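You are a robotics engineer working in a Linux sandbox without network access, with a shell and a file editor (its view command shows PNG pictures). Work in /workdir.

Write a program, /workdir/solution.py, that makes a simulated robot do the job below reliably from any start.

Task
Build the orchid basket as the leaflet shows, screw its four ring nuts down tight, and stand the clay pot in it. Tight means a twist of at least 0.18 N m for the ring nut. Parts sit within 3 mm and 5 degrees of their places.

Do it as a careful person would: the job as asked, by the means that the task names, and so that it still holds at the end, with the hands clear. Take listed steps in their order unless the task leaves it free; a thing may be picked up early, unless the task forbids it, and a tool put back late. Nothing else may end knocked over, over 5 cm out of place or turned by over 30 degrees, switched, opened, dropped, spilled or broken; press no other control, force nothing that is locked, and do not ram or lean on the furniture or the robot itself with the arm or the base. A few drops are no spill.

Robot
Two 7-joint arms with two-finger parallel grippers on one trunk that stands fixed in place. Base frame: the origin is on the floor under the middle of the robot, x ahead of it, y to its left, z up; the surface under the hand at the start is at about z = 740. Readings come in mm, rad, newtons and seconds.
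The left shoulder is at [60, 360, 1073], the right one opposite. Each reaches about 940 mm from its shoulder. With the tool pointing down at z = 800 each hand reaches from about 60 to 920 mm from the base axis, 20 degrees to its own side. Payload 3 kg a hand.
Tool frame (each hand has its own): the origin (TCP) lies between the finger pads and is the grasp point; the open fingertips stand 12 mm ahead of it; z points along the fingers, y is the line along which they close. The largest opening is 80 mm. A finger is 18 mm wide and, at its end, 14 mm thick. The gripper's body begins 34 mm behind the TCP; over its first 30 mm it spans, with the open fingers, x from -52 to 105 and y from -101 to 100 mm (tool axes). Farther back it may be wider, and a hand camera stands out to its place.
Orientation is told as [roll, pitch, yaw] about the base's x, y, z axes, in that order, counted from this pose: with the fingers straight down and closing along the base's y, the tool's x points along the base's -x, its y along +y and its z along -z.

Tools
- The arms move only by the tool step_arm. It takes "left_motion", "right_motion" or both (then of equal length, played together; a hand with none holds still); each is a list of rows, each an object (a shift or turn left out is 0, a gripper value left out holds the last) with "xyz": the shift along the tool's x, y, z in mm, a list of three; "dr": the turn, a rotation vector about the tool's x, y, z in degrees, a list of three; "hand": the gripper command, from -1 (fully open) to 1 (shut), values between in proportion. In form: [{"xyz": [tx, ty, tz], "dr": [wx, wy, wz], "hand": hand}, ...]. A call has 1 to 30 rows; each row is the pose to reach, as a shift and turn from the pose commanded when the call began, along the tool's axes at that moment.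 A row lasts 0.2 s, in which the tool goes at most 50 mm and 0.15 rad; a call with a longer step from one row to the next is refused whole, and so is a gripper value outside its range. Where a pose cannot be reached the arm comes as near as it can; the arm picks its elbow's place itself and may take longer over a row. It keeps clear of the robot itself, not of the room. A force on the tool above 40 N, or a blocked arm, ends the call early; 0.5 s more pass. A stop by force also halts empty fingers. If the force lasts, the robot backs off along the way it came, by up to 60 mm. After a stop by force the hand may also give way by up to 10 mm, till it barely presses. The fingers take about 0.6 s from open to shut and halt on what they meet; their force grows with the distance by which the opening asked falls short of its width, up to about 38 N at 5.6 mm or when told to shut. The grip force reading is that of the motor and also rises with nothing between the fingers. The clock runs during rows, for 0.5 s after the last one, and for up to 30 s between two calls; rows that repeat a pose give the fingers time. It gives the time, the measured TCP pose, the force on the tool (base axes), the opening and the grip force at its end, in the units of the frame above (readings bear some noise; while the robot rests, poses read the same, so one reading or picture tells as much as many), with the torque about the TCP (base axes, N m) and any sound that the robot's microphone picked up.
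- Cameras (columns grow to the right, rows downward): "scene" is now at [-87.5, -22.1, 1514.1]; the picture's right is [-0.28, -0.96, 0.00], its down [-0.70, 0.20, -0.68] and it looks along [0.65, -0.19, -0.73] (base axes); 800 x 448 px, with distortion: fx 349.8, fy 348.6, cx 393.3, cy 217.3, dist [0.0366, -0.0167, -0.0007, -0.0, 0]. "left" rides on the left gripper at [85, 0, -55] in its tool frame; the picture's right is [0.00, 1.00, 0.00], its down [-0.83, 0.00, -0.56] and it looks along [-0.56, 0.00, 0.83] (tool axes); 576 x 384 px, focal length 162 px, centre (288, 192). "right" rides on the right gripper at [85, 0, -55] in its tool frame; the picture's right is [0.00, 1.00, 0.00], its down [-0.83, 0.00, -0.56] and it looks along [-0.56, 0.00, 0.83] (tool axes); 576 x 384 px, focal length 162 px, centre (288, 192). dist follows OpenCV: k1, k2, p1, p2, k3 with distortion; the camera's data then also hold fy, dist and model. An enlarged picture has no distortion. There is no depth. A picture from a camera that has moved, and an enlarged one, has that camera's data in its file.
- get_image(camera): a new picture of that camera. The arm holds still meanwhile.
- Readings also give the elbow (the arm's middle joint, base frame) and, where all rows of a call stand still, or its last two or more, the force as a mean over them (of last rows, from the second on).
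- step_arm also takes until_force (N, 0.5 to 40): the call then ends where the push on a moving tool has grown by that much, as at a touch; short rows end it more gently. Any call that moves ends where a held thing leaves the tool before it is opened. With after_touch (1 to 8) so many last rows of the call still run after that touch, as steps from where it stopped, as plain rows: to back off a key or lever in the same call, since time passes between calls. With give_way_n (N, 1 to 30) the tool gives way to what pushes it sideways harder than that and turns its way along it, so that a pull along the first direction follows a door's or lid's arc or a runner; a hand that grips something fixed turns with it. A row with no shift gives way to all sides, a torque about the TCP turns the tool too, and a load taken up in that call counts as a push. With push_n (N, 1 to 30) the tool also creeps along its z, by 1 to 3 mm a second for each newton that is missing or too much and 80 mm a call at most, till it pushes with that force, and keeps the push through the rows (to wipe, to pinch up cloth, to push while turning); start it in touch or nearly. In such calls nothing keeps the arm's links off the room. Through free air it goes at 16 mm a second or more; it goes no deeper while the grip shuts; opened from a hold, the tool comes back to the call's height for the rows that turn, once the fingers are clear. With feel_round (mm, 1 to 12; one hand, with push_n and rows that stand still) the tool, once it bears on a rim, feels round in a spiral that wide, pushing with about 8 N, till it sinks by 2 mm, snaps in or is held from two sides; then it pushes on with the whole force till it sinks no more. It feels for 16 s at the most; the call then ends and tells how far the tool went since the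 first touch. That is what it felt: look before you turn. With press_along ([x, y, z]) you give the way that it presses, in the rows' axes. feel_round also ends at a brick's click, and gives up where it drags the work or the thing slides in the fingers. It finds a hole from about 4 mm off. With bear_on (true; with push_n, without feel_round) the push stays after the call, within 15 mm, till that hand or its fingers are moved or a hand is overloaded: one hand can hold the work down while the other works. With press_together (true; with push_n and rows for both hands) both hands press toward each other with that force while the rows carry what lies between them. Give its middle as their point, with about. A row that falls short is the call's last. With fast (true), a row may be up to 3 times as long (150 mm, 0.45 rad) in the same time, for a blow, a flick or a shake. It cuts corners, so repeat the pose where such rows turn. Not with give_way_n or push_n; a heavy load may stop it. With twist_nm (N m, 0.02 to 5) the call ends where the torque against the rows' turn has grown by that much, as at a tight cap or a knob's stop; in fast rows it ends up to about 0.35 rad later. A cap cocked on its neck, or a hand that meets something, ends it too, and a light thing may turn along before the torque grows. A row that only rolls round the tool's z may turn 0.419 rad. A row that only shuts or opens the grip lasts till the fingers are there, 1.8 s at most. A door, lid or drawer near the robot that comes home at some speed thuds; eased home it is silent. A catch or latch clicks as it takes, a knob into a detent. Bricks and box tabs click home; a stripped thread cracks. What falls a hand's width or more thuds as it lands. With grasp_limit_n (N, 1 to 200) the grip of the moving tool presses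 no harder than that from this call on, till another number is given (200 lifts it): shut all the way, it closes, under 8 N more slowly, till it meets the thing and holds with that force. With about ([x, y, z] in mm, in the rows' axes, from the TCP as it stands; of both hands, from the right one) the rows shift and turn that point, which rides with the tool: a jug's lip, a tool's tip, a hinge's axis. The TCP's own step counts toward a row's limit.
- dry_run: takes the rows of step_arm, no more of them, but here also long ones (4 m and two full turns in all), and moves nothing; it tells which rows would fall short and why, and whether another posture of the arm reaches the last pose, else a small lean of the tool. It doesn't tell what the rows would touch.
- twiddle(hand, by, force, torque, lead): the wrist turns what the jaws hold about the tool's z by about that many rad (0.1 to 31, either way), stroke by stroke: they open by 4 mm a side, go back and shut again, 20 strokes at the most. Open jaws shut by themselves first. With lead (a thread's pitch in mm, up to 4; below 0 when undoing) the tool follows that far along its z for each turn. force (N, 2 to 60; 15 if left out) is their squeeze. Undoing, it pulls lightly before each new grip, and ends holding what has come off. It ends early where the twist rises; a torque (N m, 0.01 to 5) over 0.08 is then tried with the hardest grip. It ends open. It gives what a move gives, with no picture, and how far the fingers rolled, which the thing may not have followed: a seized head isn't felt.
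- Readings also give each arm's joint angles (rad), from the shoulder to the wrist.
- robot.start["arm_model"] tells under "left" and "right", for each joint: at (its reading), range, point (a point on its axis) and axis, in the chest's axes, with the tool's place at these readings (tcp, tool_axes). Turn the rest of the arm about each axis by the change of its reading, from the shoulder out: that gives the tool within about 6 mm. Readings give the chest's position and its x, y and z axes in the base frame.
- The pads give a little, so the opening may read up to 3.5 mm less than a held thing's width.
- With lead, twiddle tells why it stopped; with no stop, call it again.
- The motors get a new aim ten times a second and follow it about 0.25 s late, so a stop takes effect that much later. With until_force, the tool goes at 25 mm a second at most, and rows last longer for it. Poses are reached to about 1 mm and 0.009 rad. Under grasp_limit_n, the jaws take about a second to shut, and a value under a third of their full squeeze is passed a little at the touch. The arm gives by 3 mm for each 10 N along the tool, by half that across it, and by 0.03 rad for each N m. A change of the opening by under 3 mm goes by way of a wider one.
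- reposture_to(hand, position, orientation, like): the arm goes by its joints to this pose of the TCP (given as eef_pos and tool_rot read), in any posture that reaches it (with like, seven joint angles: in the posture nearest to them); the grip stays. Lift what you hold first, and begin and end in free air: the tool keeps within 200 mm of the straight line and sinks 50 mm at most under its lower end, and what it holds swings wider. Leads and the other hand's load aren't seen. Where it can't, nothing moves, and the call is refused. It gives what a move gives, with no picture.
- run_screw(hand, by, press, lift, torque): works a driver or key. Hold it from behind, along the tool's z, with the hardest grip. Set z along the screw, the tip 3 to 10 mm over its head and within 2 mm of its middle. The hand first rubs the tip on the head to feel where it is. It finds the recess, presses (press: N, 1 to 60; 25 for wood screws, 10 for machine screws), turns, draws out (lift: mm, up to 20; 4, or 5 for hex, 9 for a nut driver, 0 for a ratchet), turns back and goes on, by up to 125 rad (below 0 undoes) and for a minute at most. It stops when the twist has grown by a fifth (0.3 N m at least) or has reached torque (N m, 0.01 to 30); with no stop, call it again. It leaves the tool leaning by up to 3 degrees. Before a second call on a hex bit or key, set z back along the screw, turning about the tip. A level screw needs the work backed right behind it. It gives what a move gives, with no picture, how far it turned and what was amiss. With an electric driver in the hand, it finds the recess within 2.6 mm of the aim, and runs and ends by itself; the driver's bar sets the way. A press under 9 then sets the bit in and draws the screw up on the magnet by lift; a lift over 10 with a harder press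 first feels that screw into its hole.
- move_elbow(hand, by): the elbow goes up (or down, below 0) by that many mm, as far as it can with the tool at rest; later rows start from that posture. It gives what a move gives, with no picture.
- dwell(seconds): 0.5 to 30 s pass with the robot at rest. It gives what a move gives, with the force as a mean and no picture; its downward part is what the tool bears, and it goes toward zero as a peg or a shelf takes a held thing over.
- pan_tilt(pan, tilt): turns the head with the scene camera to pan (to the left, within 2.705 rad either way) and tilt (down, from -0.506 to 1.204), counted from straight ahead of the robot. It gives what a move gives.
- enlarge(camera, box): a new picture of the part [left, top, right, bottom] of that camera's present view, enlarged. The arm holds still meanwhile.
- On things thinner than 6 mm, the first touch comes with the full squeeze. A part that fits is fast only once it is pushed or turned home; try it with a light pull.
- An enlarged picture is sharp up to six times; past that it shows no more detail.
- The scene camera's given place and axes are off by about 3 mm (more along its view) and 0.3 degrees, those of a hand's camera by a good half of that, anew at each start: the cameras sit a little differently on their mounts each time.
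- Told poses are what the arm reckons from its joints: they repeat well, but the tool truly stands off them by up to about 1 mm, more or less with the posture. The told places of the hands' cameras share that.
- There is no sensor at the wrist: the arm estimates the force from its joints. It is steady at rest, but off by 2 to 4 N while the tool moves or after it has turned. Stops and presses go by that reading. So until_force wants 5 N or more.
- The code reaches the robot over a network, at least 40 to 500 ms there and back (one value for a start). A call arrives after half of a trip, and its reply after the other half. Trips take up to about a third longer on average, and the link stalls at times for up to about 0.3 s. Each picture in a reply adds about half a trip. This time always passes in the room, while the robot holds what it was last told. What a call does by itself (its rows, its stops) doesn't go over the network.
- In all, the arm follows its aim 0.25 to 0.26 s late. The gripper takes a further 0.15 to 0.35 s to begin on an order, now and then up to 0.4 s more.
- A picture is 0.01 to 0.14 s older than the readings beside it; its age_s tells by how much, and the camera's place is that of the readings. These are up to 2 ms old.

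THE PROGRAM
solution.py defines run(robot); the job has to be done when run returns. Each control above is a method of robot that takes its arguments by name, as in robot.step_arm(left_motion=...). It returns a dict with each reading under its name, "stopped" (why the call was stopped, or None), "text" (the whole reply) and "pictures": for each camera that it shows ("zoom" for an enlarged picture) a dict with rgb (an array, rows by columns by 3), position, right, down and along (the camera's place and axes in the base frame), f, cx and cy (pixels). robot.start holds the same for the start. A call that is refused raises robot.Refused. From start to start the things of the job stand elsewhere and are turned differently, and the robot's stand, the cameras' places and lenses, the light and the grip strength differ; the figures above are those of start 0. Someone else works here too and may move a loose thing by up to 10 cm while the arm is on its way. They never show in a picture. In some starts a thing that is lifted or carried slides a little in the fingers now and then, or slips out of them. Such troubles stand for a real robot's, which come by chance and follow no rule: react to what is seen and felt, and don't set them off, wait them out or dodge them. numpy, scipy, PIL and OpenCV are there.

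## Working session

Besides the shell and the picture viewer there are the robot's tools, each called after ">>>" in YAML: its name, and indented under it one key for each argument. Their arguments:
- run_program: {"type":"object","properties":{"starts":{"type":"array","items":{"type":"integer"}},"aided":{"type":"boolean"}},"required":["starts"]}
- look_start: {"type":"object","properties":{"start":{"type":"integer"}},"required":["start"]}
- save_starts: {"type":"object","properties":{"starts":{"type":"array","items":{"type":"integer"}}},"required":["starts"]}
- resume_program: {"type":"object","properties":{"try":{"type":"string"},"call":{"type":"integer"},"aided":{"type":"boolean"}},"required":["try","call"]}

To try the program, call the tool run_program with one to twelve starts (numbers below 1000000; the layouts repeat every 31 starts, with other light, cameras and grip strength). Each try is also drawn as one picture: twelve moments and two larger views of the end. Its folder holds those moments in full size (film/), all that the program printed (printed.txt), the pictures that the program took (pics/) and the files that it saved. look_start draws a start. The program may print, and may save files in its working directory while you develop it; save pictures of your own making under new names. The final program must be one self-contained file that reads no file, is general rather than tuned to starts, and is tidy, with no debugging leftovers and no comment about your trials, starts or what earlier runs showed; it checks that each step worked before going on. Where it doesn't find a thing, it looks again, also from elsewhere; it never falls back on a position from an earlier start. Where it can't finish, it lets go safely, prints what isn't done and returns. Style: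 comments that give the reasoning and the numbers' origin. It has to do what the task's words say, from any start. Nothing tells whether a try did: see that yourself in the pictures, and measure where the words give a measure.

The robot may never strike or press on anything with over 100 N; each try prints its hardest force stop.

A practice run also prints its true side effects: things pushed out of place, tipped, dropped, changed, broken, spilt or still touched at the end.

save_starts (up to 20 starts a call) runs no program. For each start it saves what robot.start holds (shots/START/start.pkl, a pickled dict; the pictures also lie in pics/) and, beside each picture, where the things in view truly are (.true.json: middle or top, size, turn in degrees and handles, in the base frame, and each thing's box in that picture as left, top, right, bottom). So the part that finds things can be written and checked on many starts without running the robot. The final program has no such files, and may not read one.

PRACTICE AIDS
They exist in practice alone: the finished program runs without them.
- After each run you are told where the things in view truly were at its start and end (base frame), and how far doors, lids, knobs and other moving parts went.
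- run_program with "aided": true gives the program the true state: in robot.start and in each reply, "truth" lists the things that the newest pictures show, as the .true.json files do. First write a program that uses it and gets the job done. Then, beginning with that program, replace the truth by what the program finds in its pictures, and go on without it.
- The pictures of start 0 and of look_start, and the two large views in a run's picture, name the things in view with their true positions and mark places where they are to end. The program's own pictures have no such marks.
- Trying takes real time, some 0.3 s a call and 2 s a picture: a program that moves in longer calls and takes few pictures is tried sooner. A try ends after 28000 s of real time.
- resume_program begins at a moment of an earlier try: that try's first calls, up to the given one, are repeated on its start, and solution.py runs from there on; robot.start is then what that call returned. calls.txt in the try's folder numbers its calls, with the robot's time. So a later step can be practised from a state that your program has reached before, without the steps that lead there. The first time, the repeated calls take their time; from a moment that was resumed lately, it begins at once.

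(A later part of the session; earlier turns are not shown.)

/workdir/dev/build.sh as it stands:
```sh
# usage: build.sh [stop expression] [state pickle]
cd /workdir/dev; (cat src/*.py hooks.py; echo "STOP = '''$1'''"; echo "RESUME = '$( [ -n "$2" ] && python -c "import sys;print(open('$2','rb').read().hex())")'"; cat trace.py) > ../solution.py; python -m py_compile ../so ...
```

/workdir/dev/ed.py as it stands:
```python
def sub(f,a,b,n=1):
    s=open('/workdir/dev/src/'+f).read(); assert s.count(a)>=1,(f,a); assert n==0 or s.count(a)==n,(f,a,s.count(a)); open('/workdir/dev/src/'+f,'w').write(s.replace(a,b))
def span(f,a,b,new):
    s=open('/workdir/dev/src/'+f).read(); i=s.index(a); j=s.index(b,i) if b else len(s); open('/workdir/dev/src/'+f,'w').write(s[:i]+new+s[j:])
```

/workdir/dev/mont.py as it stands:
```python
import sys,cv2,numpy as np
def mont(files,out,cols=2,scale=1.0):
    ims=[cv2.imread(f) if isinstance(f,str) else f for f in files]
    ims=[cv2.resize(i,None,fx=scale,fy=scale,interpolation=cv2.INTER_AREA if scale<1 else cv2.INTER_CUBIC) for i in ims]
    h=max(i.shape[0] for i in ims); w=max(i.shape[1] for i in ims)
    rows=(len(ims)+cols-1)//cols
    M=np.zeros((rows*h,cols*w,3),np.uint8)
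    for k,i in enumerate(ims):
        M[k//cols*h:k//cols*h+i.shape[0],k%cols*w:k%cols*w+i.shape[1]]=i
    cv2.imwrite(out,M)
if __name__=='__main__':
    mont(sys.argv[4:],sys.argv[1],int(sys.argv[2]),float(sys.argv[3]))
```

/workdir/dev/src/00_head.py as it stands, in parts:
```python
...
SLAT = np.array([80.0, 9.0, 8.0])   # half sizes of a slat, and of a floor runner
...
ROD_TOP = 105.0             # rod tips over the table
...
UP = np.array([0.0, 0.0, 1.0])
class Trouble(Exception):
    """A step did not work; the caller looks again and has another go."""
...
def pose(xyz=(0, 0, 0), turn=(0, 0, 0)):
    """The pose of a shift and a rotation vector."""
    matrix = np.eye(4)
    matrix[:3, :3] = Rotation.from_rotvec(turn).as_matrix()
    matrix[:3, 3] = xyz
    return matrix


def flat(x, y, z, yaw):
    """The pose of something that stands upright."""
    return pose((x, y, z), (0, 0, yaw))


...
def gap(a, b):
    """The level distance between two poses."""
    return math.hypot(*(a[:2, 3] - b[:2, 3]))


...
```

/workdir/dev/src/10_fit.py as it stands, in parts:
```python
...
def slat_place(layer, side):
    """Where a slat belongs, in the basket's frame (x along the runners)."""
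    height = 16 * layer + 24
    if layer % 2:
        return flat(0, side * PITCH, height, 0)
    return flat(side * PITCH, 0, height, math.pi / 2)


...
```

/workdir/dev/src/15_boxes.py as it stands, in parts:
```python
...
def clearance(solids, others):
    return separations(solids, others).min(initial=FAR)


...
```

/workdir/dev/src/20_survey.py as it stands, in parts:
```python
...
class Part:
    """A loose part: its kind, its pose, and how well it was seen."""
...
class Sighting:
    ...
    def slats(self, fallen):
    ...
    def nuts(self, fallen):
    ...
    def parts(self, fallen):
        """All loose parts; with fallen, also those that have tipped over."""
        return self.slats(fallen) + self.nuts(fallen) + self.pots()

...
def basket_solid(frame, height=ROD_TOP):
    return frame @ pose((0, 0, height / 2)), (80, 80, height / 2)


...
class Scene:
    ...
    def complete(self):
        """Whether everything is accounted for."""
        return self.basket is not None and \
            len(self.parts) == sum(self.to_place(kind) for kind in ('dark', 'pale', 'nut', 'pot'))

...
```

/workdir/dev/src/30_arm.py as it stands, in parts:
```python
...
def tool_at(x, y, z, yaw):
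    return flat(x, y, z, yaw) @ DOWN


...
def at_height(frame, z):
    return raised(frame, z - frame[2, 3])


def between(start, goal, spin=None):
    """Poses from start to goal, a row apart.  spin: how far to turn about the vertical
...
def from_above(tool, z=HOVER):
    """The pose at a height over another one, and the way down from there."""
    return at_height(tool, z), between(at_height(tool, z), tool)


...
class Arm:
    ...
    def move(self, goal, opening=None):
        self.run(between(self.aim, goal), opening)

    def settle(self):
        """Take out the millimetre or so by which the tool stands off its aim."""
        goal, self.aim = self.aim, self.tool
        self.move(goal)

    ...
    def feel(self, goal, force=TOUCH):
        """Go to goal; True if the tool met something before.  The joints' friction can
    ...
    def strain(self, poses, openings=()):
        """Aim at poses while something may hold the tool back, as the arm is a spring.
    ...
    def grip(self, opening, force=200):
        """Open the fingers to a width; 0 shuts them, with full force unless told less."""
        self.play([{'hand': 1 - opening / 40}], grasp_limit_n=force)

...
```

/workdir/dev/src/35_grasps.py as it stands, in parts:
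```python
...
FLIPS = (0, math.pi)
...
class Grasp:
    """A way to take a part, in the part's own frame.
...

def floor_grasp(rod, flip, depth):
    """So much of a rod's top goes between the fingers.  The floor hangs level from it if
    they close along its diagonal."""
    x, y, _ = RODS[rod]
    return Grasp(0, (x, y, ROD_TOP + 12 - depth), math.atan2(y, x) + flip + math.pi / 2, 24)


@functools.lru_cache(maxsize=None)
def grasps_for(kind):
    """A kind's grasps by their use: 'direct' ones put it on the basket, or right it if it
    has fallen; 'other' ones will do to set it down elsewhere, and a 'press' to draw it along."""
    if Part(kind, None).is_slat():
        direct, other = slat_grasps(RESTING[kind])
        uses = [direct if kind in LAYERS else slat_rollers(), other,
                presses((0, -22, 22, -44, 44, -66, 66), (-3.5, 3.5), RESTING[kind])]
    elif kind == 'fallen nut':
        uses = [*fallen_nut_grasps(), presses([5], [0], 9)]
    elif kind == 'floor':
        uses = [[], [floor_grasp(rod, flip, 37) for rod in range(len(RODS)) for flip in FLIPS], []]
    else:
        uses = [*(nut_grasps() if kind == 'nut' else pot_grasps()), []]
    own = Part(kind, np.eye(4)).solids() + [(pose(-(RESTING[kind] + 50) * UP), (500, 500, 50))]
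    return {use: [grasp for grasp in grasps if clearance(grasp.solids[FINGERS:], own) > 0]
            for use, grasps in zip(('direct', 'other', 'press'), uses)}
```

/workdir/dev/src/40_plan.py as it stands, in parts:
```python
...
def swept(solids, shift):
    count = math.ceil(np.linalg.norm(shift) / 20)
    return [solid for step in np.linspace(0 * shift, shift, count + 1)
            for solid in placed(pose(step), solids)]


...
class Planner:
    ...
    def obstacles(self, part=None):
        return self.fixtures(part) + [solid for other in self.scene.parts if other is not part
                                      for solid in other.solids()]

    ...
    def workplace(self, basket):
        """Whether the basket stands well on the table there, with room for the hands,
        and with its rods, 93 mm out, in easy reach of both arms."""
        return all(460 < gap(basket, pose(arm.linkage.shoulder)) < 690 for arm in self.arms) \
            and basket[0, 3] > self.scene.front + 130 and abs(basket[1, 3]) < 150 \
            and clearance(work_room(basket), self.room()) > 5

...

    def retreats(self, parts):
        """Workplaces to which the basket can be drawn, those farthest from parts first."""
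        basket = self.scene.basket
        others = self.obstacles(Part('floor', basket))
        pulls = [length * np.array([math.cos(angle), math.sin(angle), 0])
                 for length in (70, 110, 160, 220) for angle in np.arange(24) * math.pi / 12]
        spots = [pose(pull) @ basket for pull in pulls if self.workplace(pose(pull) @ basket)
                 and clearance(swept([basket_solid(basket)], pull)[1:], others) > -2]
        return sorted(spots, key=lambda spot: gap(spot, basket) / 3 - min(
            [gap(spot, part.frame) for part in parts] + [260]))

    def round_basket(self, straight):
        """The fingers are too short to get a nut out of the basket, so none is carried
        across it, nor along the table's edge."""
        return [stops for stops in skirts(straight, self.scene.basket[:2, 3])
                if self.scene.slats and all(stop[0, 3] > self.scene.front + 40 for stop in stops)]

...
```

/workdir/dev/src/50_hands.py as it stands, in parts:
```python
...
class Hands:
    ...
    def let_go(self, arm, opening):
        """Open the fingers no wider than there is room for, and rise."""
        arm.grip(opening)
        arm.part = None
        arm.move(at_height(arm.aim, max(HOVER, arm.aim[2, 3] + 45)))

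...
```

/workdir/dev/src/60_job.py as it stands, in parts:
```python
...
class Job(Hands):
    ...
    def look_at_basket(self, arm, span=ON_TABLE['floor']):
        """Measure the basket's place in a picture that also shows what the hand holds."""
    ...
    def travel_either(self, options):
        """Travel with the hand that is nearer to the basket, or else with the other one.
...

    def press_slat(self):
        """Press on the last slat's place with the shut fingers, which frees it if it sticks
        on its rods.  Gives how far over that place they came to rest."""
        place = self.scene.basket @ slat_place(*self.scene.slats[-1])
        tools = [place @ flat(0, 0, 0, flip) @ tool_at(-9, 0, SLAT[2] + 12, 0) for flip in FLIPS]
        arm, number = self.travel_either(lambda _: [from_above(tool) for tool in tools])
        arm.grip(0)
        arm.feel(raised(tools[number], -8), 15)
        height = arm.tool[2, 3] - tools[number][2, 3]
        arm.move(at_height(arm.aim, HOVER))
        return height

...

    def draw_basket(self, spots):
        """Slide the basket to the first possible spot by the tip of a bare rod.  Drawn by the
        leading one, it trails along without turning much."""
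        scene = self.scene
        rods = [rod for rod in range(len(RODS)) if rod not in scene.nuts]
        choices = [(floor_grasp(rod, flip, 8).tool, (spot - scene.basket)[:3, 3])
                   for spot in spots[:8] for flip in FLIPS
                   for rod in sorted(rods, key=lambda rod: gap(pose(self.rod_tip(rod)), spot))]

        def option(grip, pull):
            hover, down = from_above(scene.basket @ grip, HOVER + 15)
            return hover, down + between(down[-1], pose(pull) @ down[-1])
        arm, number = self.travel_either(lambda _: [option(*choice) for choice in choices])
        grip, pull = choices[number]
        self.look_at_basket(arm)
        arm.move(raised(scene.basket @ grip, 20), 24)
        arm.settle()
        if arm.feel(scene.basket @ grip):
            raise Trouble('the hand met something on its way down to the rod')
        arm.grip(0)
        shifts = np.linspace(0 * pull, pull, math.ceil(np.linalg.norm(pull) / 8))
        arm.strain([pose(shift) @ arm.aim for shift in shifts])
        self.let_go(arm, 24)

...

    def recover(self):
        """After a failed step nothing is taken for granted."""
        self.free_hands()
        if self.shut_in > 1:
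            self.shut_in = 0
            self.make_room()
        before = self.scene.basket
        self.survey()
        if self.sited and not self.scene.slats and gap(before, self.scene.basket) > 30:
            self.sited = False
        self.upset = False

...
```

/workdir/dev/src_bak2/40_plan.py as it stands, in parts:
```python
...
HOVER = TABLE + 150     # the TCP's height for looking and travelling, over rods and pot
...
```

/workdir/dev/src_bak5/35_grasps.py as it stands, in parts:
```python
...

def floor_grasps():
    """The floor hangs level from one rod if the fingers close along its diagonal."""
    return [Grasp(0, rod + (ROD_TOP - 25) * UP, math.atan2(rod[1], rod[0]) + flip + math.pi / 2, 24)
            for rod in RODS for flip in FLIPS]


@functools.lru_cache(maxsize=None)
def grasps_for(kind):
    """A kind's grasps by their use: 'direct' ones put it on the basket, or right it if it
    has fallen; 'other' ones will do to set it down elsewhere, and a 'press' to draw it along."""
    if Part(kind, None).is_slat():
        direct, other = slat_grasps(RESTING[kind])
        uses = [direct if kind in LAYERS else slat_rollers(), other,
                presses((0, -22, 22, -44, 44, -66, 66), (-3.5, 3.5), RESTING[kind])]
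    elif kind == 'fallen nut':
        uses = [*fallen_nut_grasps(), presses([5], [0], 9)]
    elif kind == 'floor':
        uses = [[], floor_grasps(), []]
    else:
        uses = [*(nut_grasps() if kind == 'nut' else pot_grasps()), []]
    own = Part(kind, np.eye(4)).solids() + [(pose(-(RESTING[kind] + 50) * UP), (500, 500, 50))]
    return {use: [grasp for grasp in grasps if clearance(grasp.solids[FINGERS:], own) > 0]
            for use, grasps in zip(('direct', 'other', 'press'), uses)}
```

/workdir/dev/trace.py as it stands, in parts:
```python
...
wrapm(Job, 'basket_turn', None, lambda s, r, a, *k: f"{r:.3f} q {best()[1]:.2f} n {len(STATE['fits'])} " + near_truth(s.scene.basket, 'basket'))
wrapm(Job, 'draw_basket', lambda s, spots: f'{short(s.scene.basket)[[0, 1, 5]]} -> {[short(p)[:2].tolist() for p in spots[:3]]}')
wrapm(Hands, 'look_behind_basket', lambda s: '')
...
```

```bash
cd /workdir/dev; cat > t_e.py <<'EOF'
from ed import *
span('35_grasps.py', 'def floor_grasp(', '@functools', '''def floor_grasps():
    """The floor hangs level from one rod if the fingers close along its diagonal."""
    return [Grasp(0, rod + (ROD_TOP - 25) * UP, math.atan2(rod[1], rod[0]) + flip + math.pi / 2, 24)
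            for rod in RODS for flip in FLIPS]


''')
sub('35_grasps.py', "uses = [[], [floor_grasp(rod, flip, 37) for rod in range(len(RODS)) for flip in FLIPS], []]", "uses = [[], floor_grasps(), []]")
sub('60_job.py', """    def press_slat(self):""", '''    def on_slat(self, depth):
        """The tool's two poses between the rods with its tips this far under the last slat's top."""
        place = self.scene.basket @ slat_place(*self.scene.slats[-1])
        return [place @ flat(0, 0, 0, flip) @ tool_at(-9, 0, SLAT[2] + 12 - depth, 0) for flip in FLIPS]

    def press_slat(self):''')
sub('60_job.py', """        place = self.scene.basket @ slat_place(*self.scene.slats[-1])
        tools = [place @ flat(0, 0, 0, flip) @ tool_at(-9, 0, SLAT[2] + 12, 0) for flip in FLIPS]
""", """        tools = self.on_slat(0)
""")
span('60_job.py', '    def draw_basket(', '    def recover(', '''    def draw_basket(self, pulls):
        """Slide the basket by the first possible pull.  Held by the top 7 mm of its last
        slat it cannot turn, and the hand stays over the nuts."""
        def option(tool, pull):
            hover, down = from_above(tool, HOVER + 15)
            return hover, down + between(tool, pose(pull) @ tool)
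        choices = list(itertools.product(pulls[:8], range(len(FLIPS))))
        arm, number = self.travel_either(
            lambda _: [option(self.on_slat(7)[flip], pull) for pull, flip in choices])
        pull, flip = choices[number]
        self.look_at_basket(arm)
        tool = self.on_slat(7)[flip]
        arm.move(at_height(tool, HOVER), 27)
        arm.settle()
        if arm.feel(tool):
            raise Trouble('the hand met something on its way down to the basket')
        arm.grip(0)
        shifts = np.linspace(0 * pull, pull, math.ceil(np.linalg.norm(pull) / 8))
        arm.strain([pose(shift) @ arm.aim for shift in shifts])
        self.let_go(arm, 27)

    def make_room(self):
        """A part that is not to be had may have fallen close beside the basket, or half under it."""
        scene = self.scene
        beside = [part for part in scene.parts if gap(part.frame, scene.basket) < 190]
        if scene.slats and (beside or not scene.complete()):
            self.draw_basket(self.planner.retreats(beside))

''')
span('40_plan.py', '    def retreats(', '    def round_basket(', '''    def retreats(self, parts):
        """Short pulls that take the basket to another workplace, well away from these parts."""
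        basket = self.scene.basket
        others = self.obstacles(Part('floor', basket))
        pulls = [length * np.array([math.cos(angle), math.sin(angle), 0])
                 for length in (70, 110, 160, 220) for angle in np.arange(24) * math.pi / 12]
        pulls = [pull for pull in pulls if self.workplace(pose(pull) @ basket)
                 and clearance(swept([basket_solid(basket)], pull)[1:], others) > -2]
        return sorted(pulls, key=lambda pull: np.linalg.norm(pull) / 3 - min(
            [gap(pose(pull) @ basket, part.frame) for part in parts] + [260]))

''')
EOF
python t_e.py; sed -i "s/lambda s, spots: f'{short(s.scene.basket)\[\[0, 1, 5\]\]} -> {\[short(p)\[:2\].tolist() for p in spots\[:3\]\]}'/lambda s, pulls: f'{short(s.scene.basket)[[0, 1, 5]]} -> {[p[:2].round().tolist() for p in pulls[:3]]}'/" trace.py; grep -c "lambda s, pulls" trace.py;  sh build.sh "n>40" /workdir/v/st173.pkl
```

```text
1
```

>>> resume_program:
  try: "036_start173"
  call: 513
  aided: true

```text
start 173: the program ran to its end; ended at 1063 s after 47 calls; force stops 0; side effects: none; picture: runs/038_start173/film.png
truly, at the start (base frame, mm): basket floor middle [710.0, -72.0, 792.0], turned -97.0 degrees; dark slat middle [391.0, 38.0, 748.0], turned 48.0 degrees; dark slat middle [526.0, 79.0, 748.0], turned -62.0 degrees; pale slat middle [505.0, -145.0, 748.0], turned 50.0 degrees; pale slat middle [543.0, -313.0, 748.0], turned 112.0 degrees; dark slat middle [677.0, 148.0, 748.0], turned -91.0 degrees; dark slat middle [728.0, 146.0, 748.0], turned -88.0 degrees; pale slat middle [611.0, -314.0, 748.0], turned -92.0 degrees; pale slat middle [714.0, -261.0, 748.0], turned -87.0 degrees; dark slat middle [769.0, 122.0, 748.0], turned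 -92.0 degrees; dark slat middle [883.0, 184.0, 748.0], turned 48.0 degrees; clay pot middle [835.0, -412.0, 785.0], turned -117.0 degrees; ring nut middle [666.0, -216.0, 761.0], turned 103.0 degrees; ring nut middle [830.0, 48.0, 761.0], turned 150.0 degrees; ring nut middle [567.0, -440.0, 761.0], turned -29.0 degrees; ring nut middle [771.0, -196.0, 761.0], turned 126.0 degrees
truly, at the end (base frame, mm): basket floor middle [508.0, 144.0, 792.0], turned -104.0 degrees; dark slat middle [492.0, 80.0, 764.0], turned -14.0 degrees; dark slat middle [525.0, 207.0, 796.0], turned -14.0 degrees; pale slat middle [572.0, 128.0, 780.0], turned 76.0 degrees; pale slat middle [445.0, 160.0, 780.0], turned 76.0 degrees; dark slat middle [524.0, 208.0, 764.0], turned -14.0 degrees; dark slat middle [492.0, 80.0, 796.0], turned -14.0 degrees; pale slat middle [444.0, 160.0, 812.0], turned -104.0 degrees; pale slat middle [572.0, 127.0, 812.0], turned -104.0 degrees; dark slat middle [524.0, 207.0, 828.0], turned -14.0 degrees; dark slat middle [492.0, 80.0, 828.0], turned -14.0 degrees; clay pot middle [835.0, -412.0, 785.0], turned -117.0 degrees; ring nut middle [568.0, -76.0, 747.0], turned -32.0 degrees; ring nut middle [461.0, 224.0, 857.0], turned -47.0 degrees; ring nut middle [556.0, 63.0, 857.0], turned -78.0 degrees; ring nut middle [428.0, 96.0, 857.0], turned 109.0 degrees
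Trying again: no fallen nut part is to be had
Trying again: no fallen nut part is to be had
Not done: 4 nuts to screw tight, 1 pot to stand in the middle
```

```bash
cd /workdir/runs/038_start173; tail -n +20 log.txt | cut -c1-230 ; n=$(grep draw_basket log.txt | cut -d' ' -f1); sed -n "$n,+12p" calls.log | cut -c1-150
```

```text
27 draw_basket [ 535.3   37.5 -104.2] -> [[-28.0, 106.0], [-55.0, 95.0], [-78.0, 78.0]]
29    look_at_basket q 0.75 d[  0.2   0.7 -52. ] dyaw -0.5 tilt 0
36 survey 
46    survey True {'fallen nut': 1, 'pot': 1}[('fallen nut', [572.0, -72.0, 56.0])] basket [ 508.4  144.6 -104.6] TRUE [('ring', [568.0, -76.0, 747.0], -32.0, 103)]
46 finish t=1054.7 real 116
end real 122
27 enlarge l [132, 27, 444, 235]
28 1027.0 step l 8  [511.4 -23.2 905.9] [ -0.2   0.3 -14.1] o 80.0 F [-0.5  0.2  0.8] Tz 0.06  
29 enlarge l [249, 81, 534, 271]
30 1028.9 step l 1  [511.5 -22.9 890.6] [ -0.1  -0.1 -14.1] o 26.9 F [-0.6  0.   1.9] Tz 0.01  
31 1029.7 step l 1  [511.3 -24.2 890.7] [ -0.1  -0.1 -14.6] o 26.9 F [ 1.  -1.4  1. ] Tz -0.01  
32 1032.2 step l 2 {'un': 8.0} [510.6 -23.9 841.1] [ -0.1  -0.1 -14.7] o 26.9 F [-0.5  0.4  1.8] Tz 0.26  
33 1033.8 step l 1  [511.5 -24.  840.9] [ -0.1  -0.1 -14.7] o 17.2 F [-0.1  1.6  0.7] Tz 0.2  
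34 1037.2 step l 14  [483.   82.5 841.1] [ -0.2  -0.1 -14.8] o 17.2 F [ 0.3 -0.3  0. ] Tz -0.09  
35 1038.3 step l 1  [483.   82.5 841.1] [ -0.1  -0.1 -14.7] o 26.9 F [ 0.2  1.8 -0.2] Tz -0.04  
36 1040.1 step l 2  [484.   81.  890.3] [ -0.1  -0.1 -14.7] o 26.9 F [-1.3  1.6 -0.4] Tz -0.08  
37 1042.7 step l 10  [ 382.7  449.  1050.2] [-0.3  0.2 -0.5] o 80.0 F [0.6 1.2 0.1] Tz -0.07  
38 1044.3 step r 5  [ 574.7 -305.3 1072.6] [-0.1 17.4 -0.4] o 80.0 F [-3.3 -2.7 -0.2] Tz 0.02  
39 enlarge r [132, 27, 444, 235]
```

```bash
cd /workdir/dev; export OMP_NUM_THREADS=1 OPENBLAS_NUM_THREADS=1; wc -l src/*.py; cat lib.py | head -80; ls /workdir/runs | tail -20
```

```text
    91 src/00_head.py
   283 src/10_fit.py
    53 src/15_boxes.py
   416 src/20_survey.py
   318 src/30_arm.py
   136 src/35_grasps.py
   345 src/40_plan.py
   285 src/50_hands.py
   493 src/60_job.py
  2420 total
import glob,pickle,sys,time
sys.path.insert(0,'/workdir/dev')
from mont import mont
exec(''.join(open(f).read() for f in sorted(glob.glob('/workdir/dev/src/*.py'))))
np.set_printoptions(precision=2,suppress=True,linewidth=200)
def load(f): return pickle.load(open(f,'rb'))
def tool(d):
    T=np.eye(4); T[:3,:3]=d['R']; T[:3,3]=d['p']; return T
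def tpose(t):
    z={'b':740,'c':t['centre'][2]-45,'r':t['centre'][2]-21}.get(t['name'][0],t['centre'][2])
    return flat(*t['centre'][:2],z,math.radians(t['yaw']))
def draw(im,view,shape,T,col=(0,255,0),k=1):
    P,N,W=edge_points(view,shape,T)
    for u,n,w in zip(view.project(P),N,W):
        u=(u+.5)*k-.5
        cv2.circle(im,(int(u[0]*16+.5),int(u[1]*16+.5)),8,(255,0,255) if w.any() else col,-1,cv2.LINE_AA,4)
def canvas(view,k=1): return cv2.resize(view.rgb[...,::-1].copy(),None,fx=k,fy=k,interpolation=cv2.INTER_CUBIC)
def short(T): return np.r_[T[:3,3],np.degrees(Rotation.from_matrix(T[:3,:3]).as_euler('xyz'))]
def surveys():
    fs=glob.glob('/workdir/runs/01[367]_start*/survey.pkl')
    return {int(f.split('start')[1].split('/')[0])%31:f for f in fs}
def pv(run,n,err=None):
    """view, tool, truth of a picture logged by the Spy"""
    d=load(glob.glob(f'/workdir/runs/{run:03d}_*/p{n}.pkl')[0] if isinstance(run,int) else f'{run}/p{n}.pkl'); pic=d['pic']; pic['rgb']=cv2.imdecode(d['png'],1)
    T=pose(d['pos']); T[:3,:3]=Rotation.from_euler('xyz',d['rot']).as_matrix()@DOWN[:3,:3]
    v=View(pic,[(T,hand_boxes(d['opening']))])
    if err is not None: v.eye-=T[:3,:3]@np.array(err)
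    return v,T,d['truth']
def tnear(tr,word,xy): return min((t for t in tr if word in t['name']),key=lambda t:math.hypot(t['centre'][0]-xy[0],t['centre'][1]-xy[1]))
def errs(run):
    import re
    l=[l for l in open(f'{run}/log.txt') if '  calibrate' in l and 'None' not in l][-1]
    v=[float(x) for x in re.findall(r'-?\d+\.\d*',l.split('calibrate')[1])]; return {'r':v[:3],'l':v[3:]}
def pvc(run,n):
    run=f'/workdir/runs/{run}'
    side=[l.split()[2] for l in open(f'{run}/calls.log') if l.split()[0]==str(n)][0]
    return pv(run,n,errs(run)[side])
def crop(v,P,shape=None,f=None,k=4,r=200):
    u=((v.project(np.asarray(P,float))+.5)*k).astype(int)+r; im=canvas(v,k)
    if shape is not None: draw(im,v,shape,f,k=k)
    im=cv2.copyMakeBorder(im,r,r,r,r,0); u=np.clip(u,r,np.array(im.shape[1::-1])-r); return im[u[1]-r:u[1]+r,u[0]-r:u[0]+r]
import json,os
def pj(run,n,opening=80):
    """view and tool of a picture saved by the sandbox"""
    p=f'/workdir/runs/{run}/pics/{n:03d}_zoom'; d=json.load(open(p+'.json')); d['rgb']=cv2.imread(p+'.png')[...,::-1].copy()
    C=np.array([d['right'],d['down'],d['along']]); L=np.array([[0,1,0],[-.829,0,-.559],[-.559,0,.829]])
    T=np.eye(4); T[:3,:3]=Rotation.from_matrix(C.T@L).as_matrix(); T[:3,3]=d['position']-T[:3,:3]@(85,0,-55)
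    return View(d,[(T,hand_boxes(opening))]),T
def zooms(run): return sorted(int(os.path.basename(f).split('_')[0]) for f in glob.glob(f'/workdir/runs/{run}/pics/*_zoom.png'))
035_start154
035_start162
035_start163
035_start164
035_start165
035_start166
036_start167
036_start168
036_start169
036_start170
036_start171
036_start172
036_start173
036_start174
036_start175
036_start176
036_start177
036_start178
037_start173
038_start173
```

```bash
cd /workdir/dev; cat src/50_hands.py
```

```text
# ---------------------------------------------------------------- handling parts
# How far a part is searched for round the place where it was last seen, along and
# about its own axes: on the table, in the hand, and if it has slid in the hand.
ON_TABLE = {'dark': (14, 9, 0, 0, 0, 0.09), 'pale': (14, 9, 0, 0, 0, 0.09),
            'nut': (7, 7, 0, 0, 0, 0.25), 'pot': (14, 14, 0, 0, 0, 0), 'floor': (12, 12, 0, 0, 0, 0.09)}
IN_HAND = {'dark': (12, 1.5, 4, 0.01, 0.12, 0.015), 'pale': (12, 1.5, 4, 0.01, 0.12, 0.015),
           'nut': (4, 1.5, 4, 0, 0, 0.02), 'pot': (6, 6, 4, 0.12, 0.12, 0)}
SLID = {'dark': (12, 1.5, 5, 0.01, 0.14, 0.015), 'pale': (12, 1.5, 5, 0.01, 0.14, 0.015),
        'nut': (6, 1.5, 5, 0, 0.16, 0.02), 'pot': (12, 12, 5, 0.2, 0.14, 0)}


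class Hands:
    """The two arms at work: to survey the table, and to take, set down and fetch parts."""

    def __init__(self, robot):
        self.arms = [Arm(robot, side) for side in ('right', 'left')]
        self.scene = Scene()
        self.planner = Planner(self.scene, self.arms)
        self.surveys = 0
        self.handled = False    # whether anything was touched yet, and so may have fallen

    def follow(self, arm, route):
        """Run a route; False if it had to be left.  With the upper arm plumb the robot
        may keep its posture when asked for another, and would then swing its elbow off
        the planned way.  One row further on it can be asked again."""
        for posture, leg in route:
            on_plan = posture is None or arm.reposture(posture)
            arm.run(leg if on_plan else leg[:1], None if arm.part else 80)
            if arm.part and not arm.holds():
                raise Trouble(f'the {arm.part.kind} part slipped out of the fingers')
            if not on_plan:
                return False
        return True

    def go(self, arm, options):
        """Travel to the first of some (goal, poses that must be possible from there)
        to which there is a clear path, and give its number."""
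        for number, (goal, then) in enumerate(options):
            for _ in range(8):
                route = self.planner.route(arm, goal, then)
                if route is None:
                    break
                if self.follow(arm, route):
                    return number
        raise NoPath(f'the {arm.side} arm has no clear path')

    def park(self, arm):
        place = PARKED[arm.side]
        if np.linalg.norm((arm.aim - place)[:3, 3]) > 5:
            self.go(arm, [(place @ pose(turn=turn * UP), ()) for turn in (0, -0.8, 0.8, -1.6, 1.6)])

    def travel(self, arm, options):
        """As go, once the other arm is out of the way."""
        for other in self.arms:
            if other is not arm:
                self.park(other)
        return self.go(arm, options)

    def look_down(self, arm, x, y, z, pitch):
        self.travel(arm, [(pose((x - back, y, z), (0, pitch, 0)) @ DOWN, ()) for back in (0, 50, 100)])
        return arm.picture([132, 27, 444, 235])

    def look_over_table(self):
        """Pictures from about 380 mm up, near and far with each hand; each time from other places."""
        dx, dy = ((0, 0), (-45, 70), (30, -45), (-20, -30), (10, 40))[self.surveys % 5]
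        self.surveys += 1
        return [self.look_down(arm, x + dx, y + dy, z, pitch) for arm, y in zip(self.arms, (-260, 130))
                for x, z, pitch in ((545, 1072, 0.3), (725, 1095, 0))]

    def look_behind_basket(self):
        """Pictures from over each side of the basket; the camera is 67 mm behind the TCP."""
        sides = [apply(self.scene.basket @ flat(0, 0, 0, k * math.pi / 2), (105, 0, 0)) for k in range(4)]
        sides.sort(key=lambda side: side[1])
        return [self.look_down(self.arms[number // 2], x + 67, y, 1000, 0.3)
                for number, (x, y, _) in enumerate(sides)]

    def survey(self):
        """Find all parts.  One that is not seen may be hidden or in a glare: look from elsewhere."""
        views, rounds = [], [self.look_over_table] * 3
        if self.scene.slats:
            rounds[1] = self.look_behind_basket
        for look in rounds:
            views += look()
            self.scene.survey(views, self.handled)
            if self.scene.complete():
                return
        if self.scene.basket is None:
            raise Trouble('the basket floor is not to be seen')

    def find_again(self, view, part):
        """Fit a part on the table anew; False if it is not where it was."""
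        if part.kind == 'nut':
            frame, quality = fit_nut(view, part.frame, 9)
        else:
            frame, quality = fit(view, SHAPES[part.kind], part.frame, ON_TABLE[part.sort()])
        # A slat's long edges fit even if it has slid along; its holes don't.
        if quality < GOOD_FIT or part.kind in LAYERS and not Sighting(view).holes_up(frame):
            return False
        part.frame = frame
        return True

    def look_round(self, arm, part):
        """Measure a part and its neighbours from close by: things may have been moved."""
        view = arm.look_at(apply(part.frame, corners((0, 0, 10), (95, 95, 15))))
        if part.kind != 'floor':
            view = self.scene.screened(view)
        if not self.find_again(view, part):
            raise Trouble(f'the {part.kind} part is not where it was')
        for other in self.scene.parts:
            if other is not part and other.in_sight(view) > 0.6:
                self.find_again(view, other)

    def find_held(self, arm, view):
        """Measure how the part sits in the fingers, where it may have slid."""
        bare = copy.copy(view)
        bare.screens = view.screens[:1]
        kind, sight = arm.part.kind, Sighting(bare)

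        def attempt(slide, span):
            guess = arm.tool @ slide @ arm.held
            if kind not in LAYERS:
                return fit(bare, SHAPES[kind], guess, span)
            # The boards beneath a slat can pass for its ends, so its holes have to place it.
            frame, quality = fit(bare, SLAT_TOP, guess, span)
            return frame, quality - 0.18 * (not sight.holes_up(frame))
        frame, quality = attempt(pose(), IN_HAND[kind])
        if quality < GOOD_FIT + 0.1:    # it slides down, and turns about the line of the grip
            slides = itertools.product((0, -22, 22) if kind in LAYERS else (0,), (0, 8, 16), (0, -0.24, 0.24))
            wider = max((attempt(pose((along, 0, down), (0, tilt, 0)), SLID[kind])
                         for along, down, tilt in slides), key=lambda r: r[1])
            if wider[1] > quality + 0.08:
                frame, quality = wider
        if quality < GOOD_FIT:
            raise Trouble(f'the {kind} part is not seen in the hand')
        if kind in LAYERS:
            frame, _ = fit(bare, SLAT_OVER_WOOD, frame, (2, 1, 2, 0.01, 0.03, 0.01))
        arm.held = inverse(arm.tool) @ frame

    def reach(self, move):
        """Bring the fingers down to a move's part.  False if a close look shows that the
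        move has to be planned anew."""
        arm, part, planned = move.arm, move.part, move.tool()
        hover, then = from_above(planned)
        if move.is_drag():
            then += between(planned, move.spot @ move.grasp.tool)
        try:
            self.travel(arm, [(hover, then)])
        except NoPath:
            self.planner.dead_ends.append(planned)
            return False
        before = part.frame
        self.look_round(arm, part)
        if move.is_drag():
            move.spot = move.spot @ inverse(before) @ part.frame
        if np.linalg.norm(turn_of(inverse(planned) @ move.tool())) > 0.2 \
                or clearance(move.solids(), self.planner.obstacles(part)) < -0.5:
            return False
        arm.move(at_height(move.tool(), HOVER - 15), move.grasp.opening)
        arm.settle()
        self.handled = True
        goal = raised(move.tool(), 0 if move.grasp.opening else 6)
        if arm.feel(goal) and arm.tool[2, 3] > goal[2, 3] + 2:
            self.planner.dead_ends.append(planned)
            raise Trouble(f'the hand met something on its way down to the {part.kind} part')
        return True

    def take(self, move, height=HOVER):
        arm = move.arm
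        arm.grip(0)
        arm.part, arm.held = move.part, inverse(move.grasp.hold)
        if not arm.holds():
            arm.part = None
            raise Trouble(f'the fingers did not close on the {move.part.kind} part')
        arm.move(at_height(arm.aim, height))
        if not arm.holds():
            raise Trouble(f'the {move.part.kind} part slipped out of the fingers')

    def let_go(self, arm, opening):
        """Open the fingers no wider than there is room for, and rise."""
        arm.grip(opening)
        arm.part = None
        arm.move(at_height(arm.aim, max(HOVER, arm.aim[2, 3] + 45)))

    def set_down(self, arm, spots, opening):
        """Set the part in the hand down on the first of these spots that can be got to."""
        spot = spots[self.travel(arm, [from_above(spot @ inverse(arm.held)) for spot in spots])]
        tool = spot @ inverse(arm.held)
        arm.feel(raised(tool, -13))
        if not arm.holds() or arm.tool[2, 3] > tool[2, 3] + 10:
            # Something lies there, or else the part hangs lower than it was thought to.
            self.scene.parts.append(Part(arm.part.kind, spot))
            arm.held = inverse(tool) @ raised(spot, -10)
            raise Trouble(f'the {arm.part.kind} part did not come down on the table')
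        arm.part.frame = spot
        self.let_go(arm, opening)

    def press_along(self, move, steps):
        """Touch a part with the shut fingertips, and go on from there by these shifts."""
        arm = move.arm
        if not arm.feel(raised(move.tool(), -6)):
            raise Trouble(f'the fingertips did not meet the {move.part.kind} part')
        arm.aim = arm.tool
        arm.strain([pose(step) @ arm.aim for step in steps])
        arm.move(at_height(arm.aim, HOVER))

    def draw(self, move):
        """Draw a part along.  The arm yields by 3 to 5 mm to the 8 N that this takes."""
        pull = (move.spot - move.part.frame)[:3, 3]
        self.press_along(move, np.linspace(0 * pull, pull, math.ceil(np.linalg.norm(pull) / 7) + 1) - 3 * UP)
        move.part.frame = move.spot

    def roll_over(self, move):
        """Follow a slat's upper edge, 1.5 mm lower, on its arc past the point of balance."""
        way = move.grasp.across * move.part.frame[:3, 1]
        arc = [18.3 * (way * math.sin(angle) + UP * math.cos(angle)) for angle in np.linspace(-0.2, 0.8, 9)]
        self.press_along(move, [at - arc[0] - 1.5 * UP for at in arc] + [30 * way - 4 * UP])

    def stand_up(self, arm):
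        """Swing a fallen nut nearly upright, set the edge of its base down, and let go."""
        tilt = math.pi / 2 + SLUMP - SWING_FROM - SWING_TO
        tipped = pose((0, -FOOT, 0)) @ pose(turn=(tilt, 0, 0)) @ pose((0, FOOT, 0))
        arm.part.kind, arm.held = 'nut', arm.held @ LYING @ inverse(tipped)
        self.put_away(arm)

    def carry_out(self, move):
        """Do a move; False if it has to be planned anew."""
        if not self.reach(move):
            return False
        if move.is_drag():
            self.draw(move)
        elif not move.grasp.opening:
            self.roll_over(move)
        else:
            self.take(move, move.tool()[2, 3] + 22 if move.part.kind == 'pot' else HOVER)
            if move.spot is not None:
                self.set_down(move.arm, [move.spot], move.grasp.opening)
        return True

    def get_at(self, kind, arms):
        """Shift what has to be shifted till one of arms can do a direct move; gives that arm."""
        for _ in range(10):
            move = self.planner.next_move(kind, arms)
            if move is None:
                break
            if self.carry_out(move) and move.spot is None:
                return move.arm
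        raise NoGrasp(f'no {kind} part is to be had')

    def fetch(self, kind):
        """Get a part into the hand of an arm that can work at the basket; gives that arm.
        Fallen parts are righted last, when there is the most room."""
        if not self.scene.loose(kind) and self.scene.loose(FALLEN + kind):
            arm = self.get_at(FALLEN + kind, self.arms)
            if arm.part:
                self.stand_up(arm)
            self.survey()
        arms = [arm for arm in self.arms
                if 440 < gap(self.scene.basket, pose(arm.linkage.shoulder)) < 715] or self.arms
        return self.get_at(kind, arms)

    def put_away(self, arm):
        """Set down what an arm holds on a free spot, or else where it came from."""
        grasp = copy.copy(grasps_for(arm.part.kind)['other'][0])
        grasp.hold, grasp.opening = inverse(arm.held), round(arm.opening) + 12
        spots = self.planner.free_spots(Move(arm, arm.part, grasp), self.arms)
        self.set_down(arm, [*itertools.islice(spots, 12), arm.part.frame], grasp.opening)

    def free_hands(self):
        """Set down whatever is held, and raise the hands."""
        for arm in self.arms:
            if arm.holds():
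                arm.move(at_height(arm.aim, max(HOVER, arm.aim[2, 3])))
                self.put_away(arm)
            elif arm.tool[2, 3] < HOVER - 5:
                self.let_go(arm, min(max(arm.opening + 9, 20), 80))
            arm.part = None

    def unload(self):
        """The last resort: lower what is still held till it rests, and let it go there."""
        for arm in self.arms:
            if arm.holds():
                arm.feel(raised(arm.aim, TABLE + RESTING[arm.part.kind] - (arm.aim @ arm.held)[2, 3]))
                self.let_go(arm, arm.opening + 10)
```

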